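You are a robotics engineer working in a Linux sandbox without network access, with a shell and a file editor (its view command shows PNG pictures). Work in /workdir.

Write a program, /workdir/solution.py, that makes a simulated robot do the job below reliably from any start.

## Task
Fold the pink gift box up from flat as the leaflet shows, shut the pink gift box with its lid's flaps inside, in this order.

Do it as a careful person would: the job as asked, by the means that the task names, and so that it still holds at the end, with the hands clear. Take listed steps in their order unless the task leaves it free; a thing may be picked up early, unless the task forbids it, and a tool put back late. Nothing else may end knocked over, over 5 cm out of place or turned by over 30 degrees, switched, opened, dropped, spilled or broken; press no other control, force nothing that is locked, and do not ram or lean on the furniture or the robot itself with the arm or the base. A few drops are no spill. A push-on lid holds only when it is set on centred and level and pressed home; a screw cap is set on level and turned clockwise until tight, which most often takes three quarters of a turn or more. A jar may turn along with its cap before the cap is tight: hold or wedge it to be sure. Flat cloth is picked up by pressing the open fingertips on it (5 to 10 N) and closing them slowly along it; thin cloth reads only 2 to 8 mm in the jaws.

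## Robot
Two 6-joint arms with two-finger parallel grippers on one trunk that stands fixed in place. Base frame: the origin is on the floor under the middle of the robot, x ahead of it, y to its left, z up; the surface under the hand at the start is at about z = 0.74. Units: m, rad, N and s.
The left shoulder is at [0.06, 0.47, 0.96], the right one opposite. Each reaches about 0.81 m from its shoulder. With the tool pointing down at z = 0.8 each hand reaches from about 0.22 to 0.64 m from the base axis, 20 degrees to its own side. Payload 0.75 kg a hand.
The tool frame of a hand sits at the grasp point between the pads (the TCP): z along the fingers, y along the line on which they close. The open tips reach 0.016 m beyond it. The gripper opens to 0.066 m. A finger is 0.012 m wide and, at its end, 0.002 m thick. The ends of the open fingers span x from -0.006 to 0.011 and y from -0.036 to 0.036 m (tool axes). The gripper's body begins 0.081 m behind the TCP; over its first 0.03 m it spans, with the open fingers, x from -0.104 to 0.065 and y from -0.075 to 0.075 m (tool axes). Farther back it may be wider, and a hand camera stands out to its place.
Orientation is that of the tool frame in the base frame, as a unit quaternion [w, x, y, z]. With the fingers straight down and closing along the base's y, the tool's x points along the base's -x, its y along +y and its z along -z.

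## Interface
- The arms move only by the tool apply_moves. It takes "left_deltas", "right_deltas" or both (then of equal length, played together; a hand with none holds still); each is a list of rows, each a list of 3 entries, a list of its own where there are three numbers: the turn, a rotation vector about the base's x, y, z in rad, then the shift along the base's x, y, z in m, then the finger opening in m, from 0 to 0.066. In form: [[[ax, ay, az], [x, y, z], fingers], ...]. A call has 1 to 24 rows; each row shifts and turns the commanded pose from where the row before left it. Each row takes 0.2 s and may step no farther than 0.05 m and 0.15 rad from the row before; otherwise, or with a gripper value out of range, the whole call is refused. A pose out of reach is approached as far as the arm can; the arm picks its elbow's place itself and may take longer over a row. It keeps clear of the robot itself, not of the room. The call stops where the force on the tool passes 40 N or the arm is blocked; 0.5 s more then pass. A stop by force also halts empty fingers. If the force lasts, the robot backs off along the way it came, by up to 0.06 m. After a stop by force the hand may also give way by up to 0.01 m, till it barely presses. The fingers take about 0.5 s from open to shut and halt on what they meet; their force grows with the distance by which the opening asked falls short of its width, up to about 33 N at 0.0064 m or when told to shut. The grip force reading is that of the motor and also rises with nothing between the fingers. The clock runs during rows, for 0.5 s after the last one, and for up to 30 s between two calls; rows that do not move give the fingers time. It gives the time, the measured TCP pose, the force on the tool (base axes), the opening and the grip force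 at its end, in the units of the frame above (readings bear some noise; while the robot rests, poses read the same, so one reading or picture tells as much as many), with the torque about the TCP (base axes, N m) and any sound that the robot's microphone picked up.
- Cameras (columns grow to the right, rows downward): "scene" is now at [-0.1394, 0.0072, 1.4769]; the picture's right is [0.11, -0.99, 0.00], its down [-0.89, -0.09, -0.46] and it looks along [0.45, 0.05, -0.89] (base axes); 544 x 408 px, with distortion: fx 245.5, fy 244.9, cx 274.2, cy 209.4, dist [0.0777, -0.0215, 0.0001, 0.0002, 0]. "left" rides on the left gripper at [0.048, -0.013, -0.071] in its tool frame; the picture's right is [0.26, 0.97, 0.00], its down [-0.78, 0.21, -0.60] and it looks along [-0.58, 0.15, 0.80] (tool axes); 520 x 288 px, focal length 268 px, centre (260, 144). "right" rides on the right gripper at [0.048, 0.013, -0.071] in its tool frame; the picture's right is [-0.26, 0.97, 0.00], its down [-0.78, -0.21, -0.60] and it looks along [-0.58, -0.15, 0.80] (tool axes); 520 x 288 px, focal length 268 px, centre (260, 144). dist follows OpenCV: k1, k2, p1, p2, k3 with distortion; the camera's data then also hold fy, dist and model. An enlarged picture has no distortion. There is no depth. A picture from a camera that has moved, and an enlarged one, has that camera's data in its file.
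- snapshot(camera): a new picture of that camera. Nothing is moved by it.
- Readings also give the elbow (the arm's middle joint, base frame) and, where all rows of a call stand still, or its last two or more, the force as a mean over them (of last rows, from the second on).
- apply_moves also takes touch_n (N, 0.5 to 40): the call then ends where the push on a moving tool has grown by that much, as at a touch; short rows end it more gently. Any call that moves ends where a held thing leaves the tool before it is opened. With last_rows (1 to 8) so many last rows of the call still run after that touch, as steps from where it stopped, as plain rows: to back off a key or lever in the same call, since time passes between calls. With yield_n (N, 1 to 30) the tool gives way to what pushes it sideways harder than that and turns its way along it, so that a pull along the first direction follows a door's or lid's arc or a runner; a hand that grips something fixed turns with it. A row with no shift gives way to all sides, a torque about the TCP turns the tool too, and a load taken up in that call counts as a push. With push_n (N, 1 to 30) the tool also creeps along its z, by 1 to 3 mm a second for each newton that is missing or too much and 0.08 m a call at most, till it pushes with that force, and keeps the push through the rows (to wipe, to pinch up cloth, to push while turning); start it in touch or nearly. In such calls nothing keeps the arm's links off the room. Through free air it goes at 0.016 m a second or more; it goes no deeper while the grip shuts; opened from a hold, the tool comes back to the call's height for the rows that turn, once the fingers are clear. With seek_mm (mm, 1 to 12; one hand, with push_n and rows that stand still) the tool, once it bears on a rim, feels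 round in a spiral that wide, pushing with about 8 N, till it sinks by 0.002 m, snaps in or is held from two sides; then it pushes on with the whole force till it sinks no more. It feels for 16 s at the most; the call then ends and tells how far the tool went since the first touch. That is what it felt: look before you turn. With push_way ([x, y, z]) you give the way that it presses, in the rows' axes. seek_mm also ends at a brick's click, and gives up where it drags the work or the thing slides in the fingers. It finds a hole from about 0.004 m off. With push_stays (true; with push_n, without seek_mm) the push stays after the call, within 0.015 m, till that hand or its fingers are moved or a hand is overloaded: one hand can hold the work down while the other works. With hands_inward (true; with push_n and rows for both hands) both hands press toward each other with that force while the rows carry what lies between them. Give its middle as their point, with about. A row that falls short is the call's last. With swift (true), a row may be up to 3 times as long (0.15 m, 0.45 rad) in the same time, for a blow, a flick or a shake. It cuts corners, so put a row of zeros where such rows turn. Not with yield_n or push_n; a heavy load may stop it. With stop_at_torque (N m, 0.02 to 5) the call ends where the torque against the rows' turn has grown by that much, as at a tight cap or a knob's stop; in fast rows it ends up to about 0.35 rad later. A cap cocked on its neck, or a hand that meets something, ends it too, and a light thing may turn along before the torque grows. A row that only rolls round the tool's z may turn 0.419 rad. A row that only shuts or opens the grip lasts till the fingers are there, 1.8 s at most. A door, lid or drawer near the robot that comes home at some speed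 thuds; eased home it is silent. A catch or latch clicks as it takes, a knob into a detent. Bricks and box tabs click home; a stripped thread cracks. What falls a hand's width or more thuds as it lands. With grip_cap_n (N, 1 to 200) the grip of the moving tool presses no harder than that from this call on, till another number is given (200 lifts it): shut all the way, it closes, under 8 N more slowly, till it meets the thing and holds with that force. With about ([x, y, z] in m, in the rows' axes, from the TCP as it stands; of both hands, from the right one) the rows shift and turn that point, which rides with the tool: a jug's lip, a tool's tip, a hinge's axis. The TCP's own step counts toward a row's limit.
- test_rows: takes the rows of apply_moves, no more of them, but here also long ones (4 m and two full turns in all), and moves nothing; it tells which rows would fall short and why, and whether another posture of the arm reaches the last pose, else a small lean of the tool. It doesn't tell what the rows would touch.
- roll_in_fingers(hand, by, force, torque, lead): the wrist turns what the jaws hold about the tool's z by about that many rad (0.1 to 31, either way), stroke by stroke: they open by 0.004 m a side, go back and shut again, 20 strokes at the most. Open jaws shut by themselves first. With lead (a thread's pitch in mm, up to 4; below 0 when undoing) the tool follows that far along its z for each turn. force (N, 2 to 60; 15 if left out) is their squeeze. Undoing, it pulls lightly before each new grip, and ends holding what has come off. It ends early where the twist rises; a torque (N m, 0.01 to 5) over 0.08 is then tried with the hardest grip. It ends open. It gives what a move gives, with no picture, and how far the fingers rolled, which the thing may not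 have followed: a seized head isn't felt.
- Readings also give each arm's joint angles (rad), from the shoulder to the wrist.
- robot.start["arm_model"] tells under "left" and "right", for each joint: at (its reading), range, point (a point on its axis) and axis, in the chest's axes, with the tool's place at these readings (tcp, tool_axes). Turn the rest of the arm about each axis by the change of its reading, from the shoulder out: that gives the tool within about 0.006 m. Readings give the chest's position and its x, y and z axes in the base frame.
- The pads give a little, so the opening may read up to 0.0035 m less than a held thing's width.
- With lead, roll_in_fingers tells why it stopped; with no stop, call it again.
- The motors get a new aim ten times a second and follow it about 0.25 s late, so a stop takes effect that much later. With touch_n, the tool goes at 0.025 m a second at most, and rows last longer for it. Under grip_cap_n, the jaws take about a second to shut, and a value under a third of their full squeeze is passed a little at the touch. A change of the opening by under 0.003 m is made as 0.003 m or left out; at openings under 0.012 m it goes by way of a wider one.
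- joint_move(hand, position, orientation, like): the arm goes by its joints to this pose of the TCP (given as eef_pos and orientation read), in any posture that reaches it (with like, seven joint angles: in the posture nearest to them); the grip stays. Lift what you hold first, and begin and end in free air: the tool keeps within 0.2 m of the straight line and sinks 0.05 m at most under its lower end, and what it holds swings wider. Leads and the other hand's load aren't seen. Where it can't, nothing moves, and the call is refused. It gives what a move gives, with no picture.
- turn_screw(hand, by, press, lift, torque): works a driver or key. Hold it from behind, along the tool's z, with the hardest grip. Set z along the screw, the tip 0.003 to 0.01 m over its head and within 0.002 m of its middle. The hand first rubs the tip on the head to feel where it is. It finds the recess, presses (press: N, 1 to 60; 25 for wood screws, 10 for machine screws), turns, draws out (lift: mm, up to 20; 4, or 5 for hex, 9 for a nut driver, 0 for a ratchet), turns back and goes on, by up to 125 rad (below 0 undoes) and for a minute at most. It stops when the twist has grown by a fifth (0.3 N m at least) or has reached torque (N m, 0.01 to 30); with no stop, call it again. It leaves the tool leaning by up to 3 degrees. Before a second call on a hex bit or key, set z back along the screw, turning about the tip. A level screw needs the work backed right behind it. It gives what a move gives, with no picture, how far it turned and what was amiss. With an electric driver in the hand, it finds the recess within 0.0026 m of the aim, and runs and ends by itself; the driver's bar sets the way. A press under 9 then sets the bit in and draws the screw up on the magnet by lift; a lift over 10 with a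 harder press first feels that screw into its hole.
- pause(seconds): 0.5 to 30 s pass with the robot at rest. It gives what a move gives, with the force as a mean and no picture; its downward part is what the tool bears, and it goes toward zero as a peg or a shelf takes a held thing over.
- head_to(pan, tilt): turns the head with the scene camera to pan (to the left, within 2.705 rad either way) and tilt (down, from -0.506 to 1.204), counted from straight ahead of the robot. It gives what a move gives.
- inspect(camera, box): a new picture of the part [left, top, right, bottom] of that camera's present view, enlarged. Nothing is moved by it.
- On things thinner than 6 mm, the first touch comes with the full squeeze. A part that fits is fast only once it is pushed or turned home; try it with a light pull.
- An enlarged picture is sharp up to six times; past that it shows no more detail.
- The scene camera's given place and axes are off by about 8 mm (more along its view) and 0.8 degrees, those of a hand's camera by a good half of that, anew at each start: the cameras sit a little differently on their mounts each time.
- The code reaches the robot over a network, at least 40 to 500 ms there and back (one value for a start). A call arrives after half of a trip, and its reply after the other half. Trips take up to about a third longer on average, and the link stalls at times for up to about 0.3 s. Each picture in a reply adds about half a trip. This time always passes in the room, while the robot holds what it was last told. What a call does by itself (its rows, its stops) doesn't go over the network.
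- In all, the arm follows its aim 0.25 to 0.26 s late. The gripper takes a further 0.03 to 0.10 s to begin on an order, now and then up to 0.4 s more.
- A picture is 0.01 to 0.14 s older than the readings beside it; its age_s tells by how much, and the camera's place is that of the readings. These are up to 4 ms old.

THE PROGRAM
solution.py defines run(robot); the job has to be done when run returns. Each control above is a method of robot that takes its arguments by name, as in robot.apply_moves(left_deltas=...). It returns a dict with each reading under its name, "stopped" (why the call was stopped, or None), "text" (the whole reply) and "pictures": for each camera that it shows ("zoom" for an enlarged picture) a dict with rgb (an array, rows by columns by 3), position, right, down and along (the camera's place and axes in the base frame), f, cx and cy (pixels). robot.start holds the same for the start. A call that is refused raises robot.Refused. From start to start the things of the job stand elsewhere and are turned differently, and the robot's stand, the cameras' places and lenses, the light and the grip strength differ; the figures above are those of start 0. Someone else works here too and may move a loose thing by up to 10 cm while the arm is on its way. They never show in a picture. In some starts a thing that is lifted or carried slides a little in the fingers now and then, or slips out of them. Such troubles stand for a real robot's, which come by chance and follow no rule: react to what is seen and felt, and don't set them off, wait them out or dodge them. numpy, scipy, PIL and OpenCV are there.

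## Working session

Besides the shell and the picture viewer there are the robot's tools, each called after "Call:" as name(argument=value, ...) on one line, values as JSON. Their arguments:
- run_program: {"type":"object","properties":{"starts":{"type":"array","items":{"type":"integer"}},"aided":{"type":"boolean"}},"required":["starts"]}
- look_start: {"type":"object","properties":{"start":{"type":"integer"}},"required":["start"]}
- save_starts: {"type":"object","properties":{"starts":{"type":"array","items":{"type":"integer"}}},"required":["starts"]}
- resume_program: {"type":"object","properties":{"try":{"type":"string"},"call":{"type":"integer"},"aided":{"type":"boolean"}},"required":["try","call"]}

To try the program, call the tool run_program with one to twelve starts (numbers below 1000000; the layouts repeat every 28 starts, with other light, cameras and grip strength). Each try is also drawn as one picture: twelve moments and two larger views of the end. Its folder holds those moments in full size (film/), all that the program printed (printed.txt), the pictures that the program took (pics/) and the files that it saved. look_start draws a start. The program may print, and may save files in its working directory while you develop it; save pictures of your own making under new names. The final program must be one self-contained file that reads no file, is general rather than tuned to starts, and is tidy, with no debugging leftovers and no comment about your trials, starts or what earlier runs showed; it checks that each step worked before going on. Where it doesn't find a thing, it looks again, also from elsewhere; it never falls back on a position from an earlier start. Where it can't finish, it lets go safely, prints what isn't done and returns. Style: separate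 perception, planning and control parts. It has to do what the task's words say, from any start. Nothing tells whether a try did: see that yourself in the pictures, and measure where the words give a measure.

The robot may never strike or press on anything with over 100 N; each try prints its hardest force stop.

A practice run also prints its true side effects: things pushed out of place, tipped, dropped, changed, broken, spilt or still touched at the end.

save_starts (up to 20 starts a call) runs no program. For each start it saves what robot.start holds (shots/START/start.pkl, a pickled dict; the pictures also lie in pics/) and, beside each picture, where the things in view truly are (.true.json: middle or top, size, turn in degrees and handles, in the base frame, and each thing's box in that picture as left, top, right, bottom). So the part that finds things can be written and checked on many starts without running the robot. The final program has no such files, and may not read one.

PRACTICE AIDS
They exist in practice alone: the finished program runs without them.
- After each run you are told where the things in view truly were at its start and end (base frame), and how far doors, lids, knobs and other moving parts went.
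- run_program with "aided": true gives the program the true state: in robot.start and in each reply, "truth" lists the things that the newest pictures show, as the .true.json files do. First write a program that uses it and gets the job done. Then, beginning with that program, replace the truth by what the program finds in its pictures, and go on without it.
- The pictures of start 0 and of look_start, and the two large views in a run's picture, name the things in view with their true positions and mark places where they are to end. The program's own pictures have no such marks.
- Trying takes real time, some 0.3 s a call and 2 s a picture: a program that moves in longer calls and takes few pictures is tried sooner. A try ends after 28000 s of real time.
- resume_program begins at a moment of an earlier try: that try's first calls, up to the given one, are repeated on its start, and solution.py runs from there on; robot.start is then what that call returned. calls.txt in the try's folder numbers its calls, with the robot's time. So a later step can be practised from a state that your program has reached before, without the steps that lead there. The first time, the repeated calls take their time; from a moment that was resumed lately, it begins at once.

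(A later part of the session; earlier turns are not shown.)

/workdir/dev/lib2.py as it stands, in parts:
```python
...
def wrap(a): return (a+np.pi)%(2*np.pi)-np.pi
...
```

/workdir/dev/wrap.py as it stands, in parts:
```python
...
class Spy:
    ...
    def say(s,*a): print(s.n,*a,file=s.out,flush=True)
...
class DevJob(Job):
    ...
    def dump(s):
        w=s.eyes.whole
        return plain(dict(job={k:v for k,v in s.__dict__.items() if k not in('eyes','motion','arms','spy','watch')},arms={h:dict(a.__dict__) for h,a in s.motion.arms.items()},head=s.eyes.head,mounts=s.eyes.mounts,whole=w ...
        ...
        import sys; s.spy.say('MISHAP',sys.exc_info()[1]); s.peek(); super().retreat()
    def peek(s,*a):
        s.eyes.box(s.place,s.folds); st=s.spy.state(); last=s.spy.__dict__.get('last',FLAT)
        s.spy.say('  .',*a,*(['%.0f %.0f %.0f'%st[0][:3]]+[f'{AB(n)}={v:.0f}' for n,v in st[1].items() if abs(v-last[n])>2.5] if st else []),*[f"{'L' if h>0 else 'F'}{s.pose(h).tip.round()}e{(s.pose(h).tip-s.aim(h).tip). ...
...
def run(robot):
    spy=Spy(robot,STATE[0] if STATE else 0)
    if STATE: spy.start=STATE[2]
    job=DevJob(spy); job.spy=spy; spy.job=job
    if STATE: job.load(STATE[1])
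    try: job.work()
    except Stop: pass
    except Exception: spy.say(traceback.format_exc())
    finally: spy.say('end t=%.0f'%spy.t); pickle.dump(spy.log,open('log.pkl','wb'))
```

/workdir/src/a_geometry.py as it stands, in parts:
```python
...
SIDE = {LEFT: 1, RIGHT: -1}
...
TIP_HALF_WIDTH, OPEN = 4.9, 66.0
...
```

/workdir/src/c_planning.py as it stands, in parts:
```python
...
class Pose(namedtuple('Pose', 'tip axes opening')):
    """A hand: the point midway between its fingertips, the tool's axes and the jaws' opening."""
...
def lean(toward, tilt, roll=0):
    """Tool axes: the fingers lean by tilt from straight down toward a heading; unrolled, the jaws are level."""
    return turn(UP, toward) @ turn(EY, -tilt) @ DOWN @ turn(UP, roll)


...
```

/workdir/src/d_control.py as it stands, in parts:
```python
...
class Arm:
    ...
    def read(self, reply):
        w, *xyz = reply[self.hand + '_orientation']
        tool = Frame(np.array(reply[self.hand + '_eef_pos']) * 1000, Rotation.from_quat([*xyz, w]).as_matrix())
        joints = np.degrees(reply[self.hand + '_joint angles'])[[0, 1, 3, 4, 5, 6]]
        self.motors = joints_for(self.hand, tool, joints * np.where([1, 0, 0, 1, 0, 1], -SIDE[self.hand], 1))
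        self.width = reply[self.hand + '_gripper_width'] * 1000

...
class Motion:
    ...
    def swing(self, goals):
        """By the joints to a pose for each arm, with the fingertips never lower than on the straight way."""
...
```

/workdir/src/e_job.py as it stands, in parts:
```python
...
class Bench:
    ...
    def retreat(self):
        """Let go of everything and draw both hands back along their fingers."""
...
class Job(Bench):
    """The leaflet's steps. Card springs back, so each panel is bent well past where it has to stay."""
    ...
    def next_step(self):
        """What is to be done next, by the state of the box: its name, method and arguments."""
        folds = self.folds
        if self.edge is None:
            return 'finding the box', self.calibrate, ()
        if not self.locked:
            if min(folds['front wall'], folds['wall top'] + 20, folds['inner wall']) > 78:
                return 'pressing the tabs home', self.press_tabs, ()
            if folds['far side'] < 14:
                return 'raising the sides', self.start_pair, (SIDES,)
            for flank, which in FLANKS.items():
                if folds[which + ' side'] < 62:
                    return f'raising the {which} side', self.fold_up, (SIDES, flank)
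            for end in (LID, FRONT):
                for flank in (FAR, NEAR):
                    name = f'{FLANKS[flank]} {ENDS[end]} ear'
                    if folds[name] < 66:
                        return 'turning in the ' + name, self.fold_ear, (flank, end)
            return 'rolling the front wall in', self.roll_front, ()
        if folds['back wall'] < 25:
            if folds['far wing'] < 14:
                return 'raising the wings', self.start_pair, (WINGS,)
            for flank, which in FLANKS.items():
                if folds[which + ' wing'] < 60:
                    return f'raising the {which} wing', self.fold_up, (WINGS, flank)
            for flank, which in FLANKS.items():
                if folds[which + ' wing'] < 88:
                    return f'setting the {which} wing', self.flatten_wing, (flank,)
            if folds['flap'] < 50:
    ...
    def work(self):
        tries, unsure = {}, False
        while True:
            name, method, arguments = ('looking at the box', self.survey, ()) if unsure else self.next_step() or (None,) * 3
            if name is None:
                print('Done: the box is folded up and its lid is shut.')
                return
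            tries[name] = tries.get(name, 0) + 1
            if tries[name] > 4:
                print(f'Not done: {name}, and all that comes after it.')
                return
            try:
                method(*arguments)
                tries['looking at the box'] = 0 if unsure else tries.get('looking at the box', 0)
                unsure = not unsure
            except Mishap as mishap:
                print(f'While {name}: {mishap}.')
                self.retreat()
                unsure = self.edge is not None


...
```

Call:
run_program(starts=[0,2,5], aided=true)

```text
start 0: the program ran to its end; ended at 234 s after 127 calls; force stops 0; side effects: none; picture: runs/058_start0/film.png
truly, at the start (base frame, m): pink gift box middle [0.471, 0.002, 0.741], turned -1.0 degrees; pink gift box left front ear middle [0.356, -0.096, 0.741], turned to -0.0 degrees (shut 90.0, open 0.0); pink gift box inner wall middle [0.468, -0.146, 0.741], turned to 0.0 degrees (shut 90.0, open 0.0); pink gift box wall top middle [0.468, -0.122, 0.741], turned to -0.0 degrees (shut 90.0, open 0.0); pink gift box left back ear middle [0.36, 0.102, 0.741], turned to 0.0 degrees (shut 90.0, open 0.0); pink gift box front wall middle [0.469, -0.097, 0.741], turned to -0.0 degrees (shut 90.0, open 0.0); pink gift box left lid wing middle [0.372, 0.198, 0.741], turned to 0.0 degrees (shut 90.0, open 0.0); pink gift box left side middle [0.358, 0.004, 0.741], turned to 0.0 degrees (shut 90.0, open 0.0); pink gift box back wall middle [0.473, 0.1, 0.741], turned to -0.0 degrees (shut 90.0, open 0.0); pink gift box lid middle [0.475, 0.193, 0.741], turned to 0.0 degrees (shut 90.0, open 0.0); pink gift box right front ear middle [0.582, -0.101, 0.741], turned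 to -0.0 degrees (shut 90.0, open 0.0); pink gift box lid flap middle [0.477, 0.281, 0.741], turned to 0.0 degrees (shut 90.0, open 0.0); pink gift box right side middle [0.584, -0.001, 0.741], turned to 0.0 degrees (shut 90.0, open 0.0); pink gift box right back ear middle [0.586, 0.097, 0.741], turned to 0.0 degrees (shut 90.0, open 0.0); pink gift box right lid wing middle [0.579, 0.193, 0.741], turned to 0.0 degrees (shut 90.0, open 0.0); leaflet middle [0.743, -0.09, 0.873], turned -89.0 degrees
truly, at the end (base frame, m): pink gift box middle [0.391, 0.053, 0.742], turned -1.0 degrees; pink gift box lid middle [0.396, 0.244, 0.742], turned to -0.1 degrees (shut 90.0, open 0.0); pink gift box inner wall middle [0.388, -0.094, 0.742], turned to -0.0 degrees (shut 90.0, open 0.0); pink gift box lid flap middle [0.398, 0.333, 0.742], turned to 0.3 degrees (shut 90.0, open 0.0); pink gift box left lid wing middle [0.292, 0.25, 0.742], turned to 0.0 degrees (shut 90.0, open 0.0); pink gift box wall top middle [0.388, -0.07, 0.742], turned to -0.0 degrees (shut 90.0, open 0.0); pink gift box front wall middle [0.389, -0.045, 0.742], turned to 0.2 degrees (shut 90.0, open 0.0); pink gift box left back ear middle [0.295, 0.153, 0.762], turned to -0.1 degrees (shut 90.0, open 0.0); pink gift box left front ear middle [0.29, -0.045, 0.762], turned to -0.6 degrees (shut 90.0, open 0.0); pink gift box right front ear middle [0.487, -0.05, 0.762], turned to -0.3 degrees (shut 90.0, open 0.0); pink gift box back wall middle [0.393, 0.151, 0.742], turned to 0.0 degrees (shut 90.0, open 0.0); pink gift box right lid wing middle [0.499, 0.245, 0.742], turned to 1.4 degrees (shut 90.0, open 0.0); pink gift box right back ear middle [0.491, 0.148, 0.762], turned to -0.0 degrees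 (shut 90.0, open 0.0); pink gift box left side middle [0.292, 0.055, 0.762], turned to 70.5 degrees (shut 90.0, open 0.0); pink gift box right side middle [0.489, 0.051, 0.762], turned to 72.7 degrees (shut 90.0, open 0.0); blue vent cap middle [0.495, 0.56, 0.748], turned -90.0 degrees
truly, parts that move: pink gift box left front ear turns from 90 (shut) to 0 (open) degrees: -0 at the start, -0.6 to -0 on the way, -0.6 at the end; pink gift box inner wall turns from 90 (shut) to 0 (open) degrees: 0 at the start, 0 to 0 on the way, -0 at the end; pink gift box wall top turns from 90 (shut) to 0 (open) degrees: -0 at the start, -0 to -0 on the way, -0 at the end; pink gift box left back ear turns from 90 (shut) to 0 (open) degrees: 0 at the start, -0.1 to 3.5 on the way, -0.1 at the end; pink gift box front wall turns from 90 (shut) to 0 (open) degrees: -0 at the start, -0 to 1.1 on the way, 0.2 at the end; pink gift box left lid wing turns from 90 (shut) to 0 (open) degrees: 0 at the start, -1.5 to 0.4 on the way, 0 at the end; pink gift box left side turns from 90 (shut) to 0 (open) degrees: 0 at the start, 0 to 134 on the way, 70.5 at the end; pink gift box back wall turns from 90 (shut) to 0 (open) degrees: -0 at the start, -0.9 to 5.1 on the way, 0 at the end

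start 2: the program ran to its end; ended at 229 s after 131 calls; force stops 0; side effects: none; picture: runs/058_start2/film.png
truly, at the start (base frame, m): pink gift box middle [0.483, -0.078, 0.741], turned -177.0 degrees; pink gift box right lid wing middle [0.39, -0.278, 0.741], turned to 0.0 degrees (shut 90.0, open 0.0); pink gift box lid middle [0.493, -0.269, 0.741], turned to 0.0 degrees (shut 90.0, open 0.0); pink gift box right back ear middle [0.375, -0.182, 0.741], turned to 0.0 degrees (shut 90.0, open 0.0); pink gift box lid flap middle [0.498, -0.358, 0.741], turned to 0.0 degrees (shut 90.0, open 0.0); pink gift box back wall middle [0.488, -0.176, 0.741], turned to -0.0 degrees (shut 90.0, open 0.0); pink gift box right side middle [0.37, -0.084, 0.741], turned to 0.0 degrees (shut 90.0, open 0.0); pink gift box left lid wing middle [0.596, -0.267, 0.741], turned to 0.0 degrees (shut 90.0, open 0.0); pink gift box left back ear middle [0.601, -0.17, 0.741], turned to 0.0 degrees (shut 90.0, open 0.0); pink gift box right front ear middle [0.364, 0.016, 0.741], turned to -0.0 degrees (shut 90.0, open 0.0); pink gift box left side middle [0.596, -0.072, 0.741], turned to 0.0 degrees (shut 90.0, open 0.0); pink gift box inner wall middle [0.475, 0.069, 0.741], turned to 0.0 degrees (shut 90.0, open 0.0); pink gift box wall top middle [0.476, 0.045, 0.741], turned to -0.0 degrees (shut 90.0, open 0.0); pink gift box front wall middle [0.477, 0.02, 0.741], turned to -0.0 degrees (shut 90.0, open 0.0); leaflet middle [0.725, -0.051, 0.873], turned -85.0 degrees; pink gift box left front ear middle [0.59, 0.028, 0.741], turned to -0.0 degrees (shut 90.0, open 0.0)
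truly, at the end (base frame, m): pink gift box middle [0.394, -0.051, 0.741], turned -178.0 degrees; pink gift box lid middle [0.399, -0.243, 0.742], turned to -0.1 degrees (shut 90.0, open 0.0); pink gift box inner wall middle [0.391, 0.096, 0.742], turned to -0.0 degrees (shut 90.0, open 0.0); pink gift box lid flap middle [0.402, -0.331, 0.742], turned to 0.3 degrees (shut 90.0, open 0.0); pink gift box wall top middle [0.391, 0.072, 0.742], turned to -0.0 degrees (shut 90.0, open 0.0); pink gift box right lid wing middle [0.296, -0.248, 0.742], turned to 0.1 degrees (shut 90.0, open 0.0); pink gift box front wall middle [0.392, 0.047, 0.742], turned to 0.1 degrees (shut 90.0, open 0.0); pink gift box right front ear middle [0.293, 0.046, 0.762], turned to -0.9 degrees (shut 90.0, open 0.0); pink gift box left lid wing middle [0.503, -0.243, 0.744], turned to 10.0 degrees (shut 90.0, open 0.0); pink gift box right back ear middle [0.299, -0.151, 0.762], turned to -0.4 degrees (shut 90.0, open 0.0); pink gift box back wall middle [0.397, -0.15, 0.742], turned to 0.1 degrees (shut 90.0, open 0.0); pink gift box left front ear middle [0.49, 0.052, 0.762], turned to -0.2 degrees (shut 90.0, open 0.0); pink gift box left back ear middle [0.495, -0.146, 0.762], turned to -0.7 degrees (shut 90.0, open 0.0); pink gift box right side middle [0.296, -0.054, 0.762], turned to 72.3 degrees (shut 90.0, open 0.0); pink gift box left side middle [0.492, -0.049, 0.762], turned to 73.0 degrees (shut 90.0, open 0.0); blue vent cap middle [0.495, 0.51, 0.748], turned -90.0 degrees
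truly, parts that move: pink gift box right lid wing turns from 90 (shut) to 0 (open) degrees: 0 at the start, -1.4 to 0.2 on the way, 0.1 at the end; pink gift box lid turns from 90 (shut) to 0 (open) degrees: 0 at the start, -0.5 to 11.4 on the way, -0.1 at the end; pink gift box right back ear turns from 90 (shut) to 0 (open) degrees: 0 at the start, -0.4 to 3.5 on the way, -0.4 at the end; pink gift box lid flap turns from 90 (shut) to 0 (open) degrees: 0 at the start, 0 to 0.3 on the way, 0.3 at the end; pink gift box back wall turns from 90 (shut) to 0 (open) degrees: -0 at the start, -0.6 to 5 on the way, 0.1 at the end; pink gift box right side turns from 90 (shut) to 0 (open) degrees: 0 at the start, 0 to 134.5 on the way, 72.3 at the end; pink gift box left lid wing turns from 90 (shut) to 0 (open) degrees: 0 at the start, 0 to 24.8 on the way, 10 at the end; pink gift box left back ear turns from 90 (shut) to 0 (open) degrees: 0 at the start, -0.7 to 0.4 on the way, -0.7 at the end

start 5: the program ran to its end; ended at 207 s after 129 calls; force stops 0; side effects: none; picture: runs/058_start5/film.png
truly, at the start (base frame, m): pink gift box middle [0.48, -0.045, 0.741], turned -2.0 degrees; pink gift box left front ear middle [0.363, -0.141, 0.741], turned to -0.0 degrees (shut 90.0, open 0.0); pink gift box inner wall middle [0.474, -0.193, 0.741], turned to 0.0 degrees (shut 90.0, open 0.0); pink gift box left back ear middle [0.371, 0.057, 0.741], turned to 0.0 degrees (shut 90.0, open 0.0); pink gift box wall top middle [0.475, -0.168, 0.741], turned to -0.0 degrees (shut 90.0, open 0.0); pink gift box front wall middle [0.476, -0.143, 0.741], turned to -0.0 degrees (shut 90.0, open 0.0); pink gift box left side middle [0.367, -0.041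, 0.741], turned to 0.0 degrees (shut 90.0, open 0.0); pink gift box left lid wing middle [0.384, 0.153, 0.741], turned to 0.0 degrees (shut 90.0, open 0.0); pink gift box back wall middle [0.484, 0.053, 0.741], turned to -0.0 degrees (shut 90.0, open 0.0); pink gift box lid middle [0.488, 0.146, 0.741], turned to 0.0 degrees (shut 90.0, open 0.0); pink gift box right front ear middle [0.589, -0.15, 0.741], turned to -0.0 degrees (shut 90.0, open 0.0); pink gift box lid flap middle [0.491, 0.235, 0.741], turned to 0.0 degrees (shut 90.0, open 0.0); pink gift box right side middle [0.593, -0.05, 0.741], turned to 0.0 degrees (shut 90.0, open 0.0)
truly, at the end (base frame, m): pink gift box middle [0.388, 0.058, 0.741], turned -1.0 degrees; pink gift box lid middle [0.391, 0.25, 0.742], turned to -0.1 degrees (shut 90.0, open 0.0); pink gift box lid flap middle [0.393, 0.338, 0.742], turned to 0.4 degrees (shut 90.0, open 0.0); pink gift box inner wall middle [0.385, -0.089, 0.742], turned to -0.0 degrees (shut 90.0, open 0.0); pink gift box left lid wing middle [0.288, 0.254, 0.742], turned to 0.0 degrees (shut 90.0, open 0.0); pink gift box wall top middle [0.386, -0.065, 0.742], turned to -0.0 degrees (shut 90.0, open 0.0); pink gift box front wall middle [0.386, -0.04, 0.742], turned to 0.1 degrees (shut 90.0, open 0.0); pink gift box left front ear middle [0.288, -0.04, 0.762], turned to -0.1 degrees (shut 90.0, open 0.0); pink gift box left back ear middle [0.291, 0.158, 0.762], turned to -0.1 degrees (shut 90.0, open 0.0); pink gift box back wall middle [0.389, 0.157, 0.742], turned to 0.1 degrees (shut 90.0, open 0.0); pink gift box right lid wing middle [0.494, 0.251, 0.745], turned to 10.6 degrees (shut 90.0, open 0.0); pink gift box right front ear middle [0.484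, -0.044, 0.762], turned to -0.1 degrees (shut 90.0, open 0.0); pink gift box right back ear middle [0.487, 0.154, 0.762], turned to -0.1 degrees (shut 90.0, open 0.0); pink gift box left side middle [0.289, 0.06, 0.762], turned to 71.3 degrees (shut 90.0, open 0.0); pink gift box right side middle [0.486, 0.057, 0.762], turned to 72.3 degrees (shut 90.0, open 0.0); blue vent cap middle [0.495, 0.56, 0.748], turned -90.0 degrees
truly, parts that move: pink gift box left front ear turns from 90 (shut) to 0 (open) degrees: -0 at the start, -0.1 to 0.1 on the way, -0.1 at the end; pink gift box inner wall turns from 90 (shut) to 0 (open) degrees: 0 at the start, 0 to 0 on the way, -0 at the end; pink gift box left back ear turns from 90 (shut) to 0 (open) degrees: 0 at the start, -0.1 to 3.7 on the way, -0.1 at the end; pink gift box wall top turns from 90 (shut) to 0 (open) degrees: -0 at the start, -0 to -0 on the way, -0 at the end; pink gift box front wall turns from 90 (shut) to 0 (open) degrees: -0 at the start, -0 to 0.1 on the way, 0.1 at the end; pink gift box left side turns from 90 (shut) to 0 (open) degrees: 0 at the start, 0 to 134.3 on the way, 71.3 at the end; pink gift box left lid wing turns from 90 (shut) to 0 (open) degrees: 0 at the start, -1.4 to 0.3 on the way, 0 at the end; pink gift box back wall turns from 90 (shut) to 0 (open) degrees: -0 at the start, -0.4 to 5.1 on the way, 0.1 at the end
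```

```bash
cd /workdir && chmod +x dev/o && dev/o
```

```text
#### runs/058_start0
0 == finding the box t=0
45 cal [-1.8 -0.3  0.5  3.3 -1.6 -2.3] [-0.2 -0.1  0.4 -1.6  2.  -0.8] edge 318 469 -3
50  seen 471 2 -1.3  
50 == raising the sides t=100
93  seen 438 5 -1.3   NS=73 FS=21
93 == raising the far side t=172
127  seen 391 53 -1.3   FS=73
127 end t=232
#### runs/058_start2
0 == finding the box t=0
45 cal [ 0.6 -0.1 -0.4 -2.6 -0.2  1.8] [-0.8 -0.5  0.7  1.  -0.2 -0.8] edge 321 485 -83
50  seen 483 -78 3.1  
50 == raising the sides t=96
95  seen 437 6 0.6   FW=10(saw 4) NS=73 FS=24
95 == raising the far side t=167
131  seen 394 -51 1.6   FW=10(saw 5) FS=73
131 end t=228
#### runs/058_start5
0 == finding the box t=0
45 cal [-0.   0.  -0.  -2.1 -3.9  0.2] [-0.3 -0.3  0.7 -2.  -1.  -3.6] edge 327 487 -55
50  seen 480 -45 -2.5  
50 == raising the sides t=89
95  seen 429 10 -0.3   FW=11(saw 4) NS=72 FS=24
95 == raising the far side t=153
129  seen 388 58 -0.9   FW=11(saw 6) FS=72
129 end t=207
```

```bash
cd /workdir && python3 - <<'EOF'
s=open('dev/wrap.py').read()
s=s.replace("""    finally: spy.say('end t=%.0f'%spy.t); pickle.dump(spy.log,open('log.pkl','wb'))""","""    finally: spy.say('end t=%.0f'%spy.t); pickle.dump(spy.log,open('log.pkl','wb'))
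    try:
        job.retreat0(); job.motion.swing({a:Pose(np.array([330,SIDE[h]*330,1000.]),lean(SIDE[h]*150,10),OPEN) for h,a in job.motion.arms.items()}); robot.head_to(pan=2.6,tilt=0)
    except Exception as e: print(e)""")
s=s.replace("    def peek(s,*a):","    def retreat0(s): Job.retreat(s)\n    def peek(s,*a):")
open('dev/wrap.py','w').write(s)
s=open('src/e_job.py').read()
s=s.replace("folds['far side'] < 14","folds['far side'] < 17").replace("folds['far wing'] < 14","folds['far wing'] < 17")
s=s.replace("if tries[name] > 4:","if tries[name] > 3:")
open('src/e_job.py','w').write(s)
EOF
dev/mk watch=rolling,pressing,shutting
```

```text
(no output)
```

Call:
run_program(starts=[1,3], aided=true)

```text
start 1: the program ran to its end; ended at 489 s after 341 calls; force stops 0; side effects: none; picture: runs/059_start1/film.png
truly, at the start (base frame, m): pink gift box middle [0.488, -0.023, 0.741], turned 11.0 degrees; pink gift box left front ear middle [0.396, -0.143, 0.741], turned to -0.0 degrees (shut 90.0, open 0.0); pink gift box inner wall middle [0.516, -0.167, 0.741], turned to 0.0 degrees (shut 90.0, open 0.0); pink gift box wall top middle [0.512, -0.143, 0.741], turned to -0.0 degrees (shut 90.0, open 0.0); pink gift box left side middle [0.377, -0.044, 0.741], turned to 0.0 degrees (shut 90.0, open 0.0); pink gift box front wall middle [0.507, -0.119, 0.741], turned to -0.0 degrees (shut 90.0, open 0.0); pink gift box left lid wing middle [0.35, 0.148, 0.741], turned to 0.0 degrees (shut 90.0, open 0.0); pink gift box left back ear middle [0.359, 0.052, 0.741], turned to 0.0 degrees (shut 90.0, open 0.0); pink gift box lid middle [0.452, 0.165, 0.741], turned to 0.0 degrees (shut 90.0, open 0.0); pink gift box back wall middle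 [0.47, 0.074, 0.741], turned to -0.0 degrees (shut 90.0, open 0.0); pink gift box lid flap middle [0.435, 0.252, 0.741], turned to 0.0 degrees (shut 90.0, open 0.0); pink gift box right front ear middle [0.618, -0.099, 0.741], turned to -0.0 degrees (shut 90.0, open 0.0); pink gift box right lid wing middle [0.553, 0.188, 0.741], turned to 0.0 degrees (shut 90.0, open 0.0); pink gift box right back ear middle [0.58, 0.095, 0.741], turned to 0.0 degrees (shut 90.0, open 0.0); pink gift box right side middle [0.599, -0.001, 0.741], turned to 0.0 degrees (shut 90.0, open 0.0)
truly, at the end (base frame, m): pink gift box middle [0.39, 0.028, 0.742], turned -2.0 degrees; pink gift box left back ear middle [0.318, 0.107, 0.769], turned to 82.4 degrees (shut 90.0, open 0.0); pink gift box right back ear middle [0.467, 0.102, 0.769], turned to 81.6 degrees (shut 90.0, open 0.0); pink gift box back wall middle [0.393, 0.126, 0.742], turned to -0.1 degrees (shut 90.0, open 0.0); pink gift box lid middle [0.397, 0.219, 0.742], turned to 0.1 degrees (shut 90.0, open 0.0); pink gift box inner wall middle [0.385, -0.107, 0.775], turned to -0.7 degrees (shut 90.0, open 0.0); pink gift box left lid wing middle [0.293, 0.226, 0.742], turned to 0.0 degrees (shut 90.0, open 0.0); pink gift box right lid wing middle [0.5, 0.218, 0.744], turned to 10.5 degrees (shut 90.0, open 0.0); pink gift box left side middle [0.292, 0.032, 0.762], turned to 72.6 degrees (shut 90.0, open 0.0); pink gift box right side middle [0.488, 0.024, 0.762], turned to 72.2 degrees (shut 90.0, open 0.0); pink gift box wall top middle [0.385, -0.092, 0.756], turned to 38.8 degrees (shut 90.0, open 0.0); pink gift box lid flap middle [0.4, 0.308, 0.742], turned to 0.6 degrees (shut 90.0, open 0.0); pink gift box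 front wall middle [0.386, -0.069, 0.747], turned to 15.3 degrees (shut 90.0, open 0.0); pink gift box left front ear middle [0.315, -0.046, 0.77], turned to 83.7 degrees (shut 90.0, open 0.0); pink gift box right front ear middle [0.459, -0.052, 0.77], turned to 82.0 degrees (shut 90.0, open 0.0); leaflet middle [0.741, 0.013, 0.873], turned -90.0 degrees
truly, parts that move: pink gift box left front ear turns from 90 (shut) to 0 (open) degrees: -0 at the start, -0.4 to 153.5 on the way, 83.7 at the end; pink gift box inner wall turns from 90 (shut) to 0 (open) degrees: 0 at the start, -0.7 to 11.9 on the way, -0.7 at the end; pink gift box wall top turns from 90 (shut) to 0 (open) degrees: -0 at the start, -0.2 to 93.1 on the way, 38.8 at the end; pink gift box left side turns from 90 (shut) to 0 (open) degrees: 0 at the start, 0 to 134.2 on the way, 72.6 at the end; pink gift box front wall turns from 90 (shut) to 0 (open) degrees: -0 at the start, -2 to 91.3 on the way, 15.3 at the end; pink gift box left lid wing turns from 90 (shut) to 0 (open) degrees: 0 at the start, -1.5 to 0.2 on the way, 0 at the end; pink gift box left back ear turns from 90 (shut) to 0 (open) degrees: 0 at the start, -0.1 to 151.1 on the way, 82.4 at the end; pink gift box lid turns from 90 (shut) to 0 (open) degrees: 0 at the start, -0.2 to 11 on the way, 0.1 at the end
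Not done: pressing the tabs home, and all that comes after it.
a pose is out of reach

start 3: the program ran to its end; ended at 587 s after 325 calls; force stops 0; side effects: none; picture: runs/059_start3/film.png
truly, at the start (base frame, m): pink gift box middle [0.467, -0.048, 0.741], turned 0.0 degrees; pink gift box left front ear middle [0.355, -0.149, 0.741], turned to -0.0 degrees (shut 90.0, open 0.0); pink gift box left lid wing middle [0.363, 0.145, 0.741], turned to 0.0 degrees (shut 90.0, open 0.0); pink gift box left back ear middle [0.354, 0.049, 0.741], turned to 0.0 degrees (shut 90.0, open 0.0); pink gift box inner wall middle [0.468, -0.196, 0.741], turned to 0.0 degrees (shut 90.0, open 0.0); pink gift box wall top middle [0.468, -0.171, 0.741], turned to -0.0 degrees (shut 90.0, open 0.0); pink gift box front wall middle [0.468, -0.146, 0.741], turned to -0.0 degrees (shut 90.0, open 0.0); pink gift box lid middle [0.466, 0.143, 0.741], turned to 0.0 degrees (shut 90.0, open 0.0); pink gift box left side middle [0.354, -0.049, 0.741], turned to 0.0 degrees (shut 90.0, open 0.0); pink gift box back wall middle [0.467, 0.05, 0.741], turned to -0.0 degrees (shut 90.0, open 0.0); pink gift box lid flap middle [0.466, 0.232, 0.741], turned to 0.0 degrees (shut 90.0, open 0.0); pink gift box right front ear middle [0.581, -0.148, 0.741], turned to -0.0 degrees (shut 90.0, open 0.0); pink gift box right lid wing middle [0.57, 0.147, 0.741], turned to 0.0 degrees (shut 90.0, open 0.0); pink gift box right side middle [0.581, -0.047, 0.741], turned to 0.0 degrees (shut 90.0, open 0.0); pink gift box right back ear middle [0.58, 0.05, 0.741], turned to 0.0 degrees (shut 90.0, open 0.0)
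truly, at the end (base frame, m): pink gift box middle [0.387, 0.036, 0.742], turned -3.0 degrees; pink gift box left back ear middle [0.316, 0.115, 0.769], turned to 83.4 degrees (shut 90.0, open 0.0); pink gift box lid middle [0.395, 0.227, 0.741], turned to 0.1 degrees (shut 90.0, open 0.0); pink gift box back wall middle [0.391, 0.134, 0.742], turned to -0.2 degrees (shut 90.0, open 0.0); pink gift box right back ear middle [0.465, 0.109, 0.769], turned to 82.4 degrees (shut 90.0, open 0.0); pink gift box left lid wing middle [0.292, 0.234, 0.742], turned to 0.0 degrees (shut 90.0, open 0.0); pink gift box inner wall middle [0.381, -0.099, 0.775], turned to -1.3 degrees (shut 90.0, open 0.0); pink gift box right lid wing middle [0.499, 0.225, 0.742], turned to 1.1 degrees (shut 90.0, open 0.0); pink gift box lid flap middle [0.399, 0.316, 0.742], turned to 0.5 degrees (shut 90.0, open 0.0); pink gift box left side middle [0.289, 0.04, 0.762], turned to 73.5 degrees (shut 90.0, open 0.0); pink gift box wall top middle [0.382, -0.084, 0.755], turned to 40.3 degrees (shut 90.0, open 0.0); pink gift box right side middle [0.484, 0.032, 0.762], turned to 73.4 degrees (shut 90.0, open 0.0); pink gift box front wall middle [0.383, -0.062, 0.747], turned to 14.2 degrees (shut 90.0, open 0.0); pink gift box right front ear middle [0.455, -0.044, 0.77], turned to 82.6 degrees (shut 90.0, open 0.0); pink gift box left front ear middle [0.312, -0.036, 0.77], turned to 84.7 degrees (shut 90.0, open 0.0); blue vent cap middle [0.495, 0.51, 0.748], turned -90.0 degrees
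truly, parts that move: pink gift box left front ear turns from 90 (shut) to 0 (open) degrees: -0 at the start, -0.7 to 154.5 on the way, 84.7 at the end; pink gift box left lid wing turns from 90 (shut) to 0 (open) degrees: 0 at the start, -1.5 to 0.2 on the way, 0 at the end; pink gift box left back ear turns from 90 (shut) to 0 (open) degrees: 0 at the start, -0.7 to 151.8 on the way, 83.4 at the end; pink gift box inner wall turns from 90 (shut) to 0 (open) degrees: 0 at the start, -1.3 to 12.7 on the way, -1.3 at the end; pink gift box wall top turns from 90 (shut) to 0 (open) degrees: -0 at the start, -0.2 to 88.5 on the way, 40.3 at the end; pink gift box front wall turns from 90 (shut) to 0 (open) degrees: -0 at the start, -3.3 to 91.5 on the way, 14.2 at the end; pink gift box lid turns from 90 (shut) to 0 (open) degrees: 0 at the start, -0.2 to 11.6 on the way, 0.1 at the end; pink gift box left side turns from 90 (shut) to 0 (open) degrees: 0 at the start, 0 to 134.8 on the way, 73.5 at the end
Not done: pressing the tabs home, and all that comes after it.
a pose is out of reach
```

```bash
cd /workdir && dev/o | head -150
```

```text
#### runs/059_start1
0 == finding the box t=0
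45 cal [ 0.9 -0.1  0.3 -1.1  2.2 -1. ] [ 0.6 -0.3  0.6 -0.7 -0.8 -2.8] edge 316 486 -20
50  seen 488 -23 11.0  
50 == raising the sides t=90
112  seen 433 1 -0.3   FW=11(saw 3) NS=72 FS=24
112 == raising the far side t=169
118 !! left hand : row 6 (row 6: the arm would meet the robot's body; short by 0.003 m and 0.0 rad)
122 !! left hand : row 3 (row 3: the arm would meet the robot's body; short by 0.006 m and 0.017 rad)
150  seen 390 61 -0.9   FW=11(saw 5) FS=72
150 == turning in the far back ear t=225
171  seen 390 60 -1.9   FW=11(saw 7) FBE=82
171 == turning in the near back ear t=258
194  seen 388 59 -1.6   NBE=83
194 == turning in the far front ear t=298
202 !! left hand : row 3 (row 3: the arm would meet the robot's body; short by 0.018 m and 0.035 rad)
205  track 386 -58 -2.8 tilt 3 ERR 3 -2 1.3
231  seen 386 -57 -1.9   NS=69 FFE=82
231 == turning in the near front ear t=349
255  seen 384 -57 -2.5   NFE=84 NS=73
255 == rolling the front wall in t=389
259 !! left hand : row 4 (row 4: the arm would meet the robot's body; short by 0.005 m and 0.0 rad)
261   . shut_o 382 -57 -3 L[-102  44  27]e[-5 6 8]w2
263   . roll_f 387 -53 -1 NS=89 L[-90 45 28]e[1 7 9]w2
269   . roll_f 404 -49 3 L[-74 43 88]e[6 5 4]w2 F[ -14 -186  16]e[1 0 1]w0
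271   . roll_f 405 -48 3 L[-73 44 89]e[7 6 4]w2 F[ -14 -151  16]e[ 1 -2 0]w0
273   . roll_f 400 -41 5 IW=6 WT=7 FW=13 BW=7 NS=91 L[-85 50 31]e[ 6 12 11]w2 F[ -15 -143  44]e[ 0 -0 2]w0
275   . roll_f 400 -39 5 NFE=88 IW=4 WT=6 FW=73 BW=3 NS=89 L[-85 50 29]e[ 6 12 10]w2 F[-12 -80 75]e[ 3 -3 0]w0
277   . roll_f 400 -35 6 NFE=106 IW=12 WT=57 FW=91 NS=89 FFE=112 FS=76 L[-85 51 28]e[ 6 13 8]w2 F[ -7 -67 43]e[8 1 8]w56
279   . roll_f 400 -35 6 NFE=89 IW=6 WT=93 FW=87 NS=89 FFE=116 FS=92 L[-85 51 28]e[ 7 13 8]w2 F[ -6 -57 46]e[ 9 15 22]w16
281   . roll_f 400 -35 6 NFE=95 WT=85 FW=91 NS=89 FFE=110 FS=87 L[-85 51 27]e[ 7 13 8]w2 F[ -5 -59 47]e[10 13 24]w0
293  seen 399 -2 2.2   NFE=84(saw 90) IW=1(saw 120) WT=50(saw 76) FW=52(saw 90) NS=73(saw 90) FFE=82(saw 90) FS=72(saw 89)
293 == pressing the tabs home t=433
300   . press_ 391 32 0 WT=42 FW=6 F[-12 -69 18]e[-12 -13 -26]w0
302   . press_ 392 35 -1 WT=38 FW=1 F[-18 -73  8]e[-18 -17 -37]w0
304   . press_ 392 35 -1 WT=38 FW=0 F[-18 -73  8]e[-18 -17 -37]w0
309  seen 392 33 -1.9   NFE=84(saw 90) IW=-1(saw 90) WT=39(saw 100) FW=15(saw 91) NS=73(saw 88) FFE=82(saw 90) FS=72(saw 89)
309 == pressing the tabs home t=452
316   . press_ 392 33 -2 F[-12 -68 15]e[-12 -13 -30]w0
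318   . press_ 391 33 -2 F[-15 -72  8]e[-15 -17 -37]w0
320   . press_ 391 33 -2 F[-15 -73  8]e[-15 -17 -37]w0
325  seen 390 31 -1.9   NFE=84(saw 90) IW=-1(saw 91) WT=39(saw 101) FW=15(saw 90) NS=73(saw 88) FFE=82(saw 90) FS=72(saw 89)
325 == pressing the tabs home t=471
332   . press_ 390 31 -2 F[-12 -71 14]e[-12 -16 -31]w0
334   . press_ 390 29 -2 FW=12 F[-16 -74  8]e[-16 -19 -37]w0
336   . press_ 390 29 -2 FW=12 F[-16 -74  8]e[-16 -19 -37]w0
341  seen 390 28 -1.9   NFE=84(saw 90) IW=-1(saw 91) WT=39(saw 101) FW=15(saw 90) NS=73(saw 88) FFE=82(saw 90) FS=72(saw 88)
341 == pressing the tabs home t=489
341 end t=489
#### runs/059_start3
0 == finding the box t=0
45 cal [ 0.9 -0.5  0.6 -1.7 -0.8  2.2] [ 0.3 -0.2  0.1 -0.3 -1.5 -1.2] edge 323 471 -47
50  seen 467 -48 0.6  
50 == raising the sides t=106
95  seen 431 1 -0.6   NS=73 FS=20
95 == raising the far side t=185
129  seen 388 51 -2.8   FS=73
129 == turning in the far back ear t=249
150  seen 388 49 -2.8   FBE=83
150 == turning in the near back ear t=287
173  seen 387 50 -2.8   NBE=84
173 == turning in the far front ear t=334
206  seen 391 -48 0.3   FFE=83
206 == turning in the near front ear t=393
230  seen 388 -47 -0.3   NFE=84
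230 == rolling the front wall in t=440
236   . shut_o 384 -47 -1 L[-101  37  17]e[-4 -1 -2]w2
238   . roll_f 388 -48 -1 NS=89 L[-93 37 19]e[-2 -1 -1]w2
244   . roll_f 398 -46 0 L[-78 39 81]e[ 2 1 -3]w2 F[ -16 -185  15]e[-1 2 -0]w0
246   . roll_f 400 -44 1 L[-77 40 82]e[ 3 2 -2]w2 F[ -15 -150  15]e[-0 -0 -0]w0
248   . roll_f 396 -41 3 IW=7 WT=8 FW=14 NS=91 BW=6 L[-87 42 22]e[5 4 2]w2 F[ -16 -144  43]e[-1 -2 1]w0
250   . roll_f 396 -42 2 IW=4 NFE=89 WT=5 FW=80 FFE=86 NS=90 BW=4 L[-86 41 20]e[5 3 1]w2 F[-12 -78 75]e[ 3 -1 0]w0
252   . roll_f 397 -35 4 IW=13 NFE=107 WT=56 FW=91 FFE=110 NS=90 FS=77 L[-86 42 18]e[ 6 4 -2]w2 F[ -7 -67 45]e[ 8 2 10]w55
254   . roll_f 397 -35 4 IW=11 NFE=90 WT=88 FW=90 FFE=114 NS=90 FS=92 L[-86 42 18]e[ 6 4 -2]w2 F[ -6 -56 44]e[ 9 16 21]w22
256   . roll_f 397 -35 4 IW=11 NFE=90 WT=88 FW=90 FFE=112 NS=90 FS=92 L[-86 42 18]e[ 6 4 -2]w2 F[ -6 -57 44]e[ 9 16 21]w21
258   . roll_f 397 -35 4 NFE=90 WT=72 FW=91 FFE=102 NS=90 FS=84 L[-86 42 18]e[ 6 4 -2]w2 F[ -6 -64 48]e[ 9 9 24]w0
260   . roll_f 397 -35 4 NFE=107 WT=73 FW=91 FFE=104 NS=90 FS=84 L[-86 42 18]e[ 6 4 -2]w2 F[ -5 -63 48]e[10 9 24]w0
262   . roll_f 397 -35 4 NFE=98 WT=72 FW=91 FFE=103 NS=90 FS=84 L[-86 42 18]e[ 6 4 -2]w2 F[ -6 -64 48]e[ 9 9 24]w0
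264   . roll_f 397 -35 4 NFE=110 WT=73 FW=92 FFE=104 NS=90 FS=84 L[-85 42 18]e[ 6 4 -2]w2 F[ -5 -63 48]e[10 9 24]w0
265 !! left hand : row 1 (row 1: the arm can't take that pose from this posture; short by 0.0 m and 0.052 rad)
276  seen 395 6 1.6   IW=1(saw 120) NFE=85(saw 90) WT=52(saw 104) FW=53(saw 92) FFE=83(saw 90) NS=74(saw 89) FS=73(saw 89)
276 == pressing the tabs home t=512
283   . press_ 388 41 -2 WT=43 FW=2 F[-14 -69 15]e[-14 -13 -30]w0
285   . press_ 388 43 -2 WT=38 FW=0 F[-17 -72  8]e[-17 -17 -37]w0
287   . press_ 388 43 -2 WT=38 FW=0 F[-17 -72  8]e[-17 -17 -37]w0
292  seen 387 40 -2.5   IW=-1(saw 87) NFE=85(saw 90) WT=40(saw 99) FW=14(saw 94) FFE=83(saw 90) NS=74(saw 89) FS=73(saw 86)
292 == pressing the tabs home t=538
299   . press_ 387 40 -3 F[-13 -71 14]e[-13 -15 -31]w0
301   . press_ 387 39 -3 F[-15 -74  8]e[-15 -18 -37]w0
303   . press_ 387 39 -3 F[-15 -74  8]e[-15 -18 -37]w0
309  seen 387 39 -2.5   IW=-1(saw 93) NFE=85(saw 90) WT=40(saw 105) FW=14(saw 92) FFE=83(saw 90) NS=74(saw 88) FS=73(saw 79)
309 == pressing the tabs home t=562
316   . press_ 387 39 -3 F[-10 -72 15]e[-10 -16 -30]w0
318   . press_ 387 39 -3 FW=11 F[-13 -74  9]e[-13 -19 -36]w0
320   . press_ 387 37 -3 FW=11 F[-15 -74  8]e[-15 -19 -37]w0
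325  seen 387 36 -2.5   IW=-1(saw 90) NFE=85(saw 89) WT=40(saw 95) FW=14(saw 124) FFE=83(saw 90) NS=74(saw 87)
325 == pressing the tabs home t=585
325 end t=585
```

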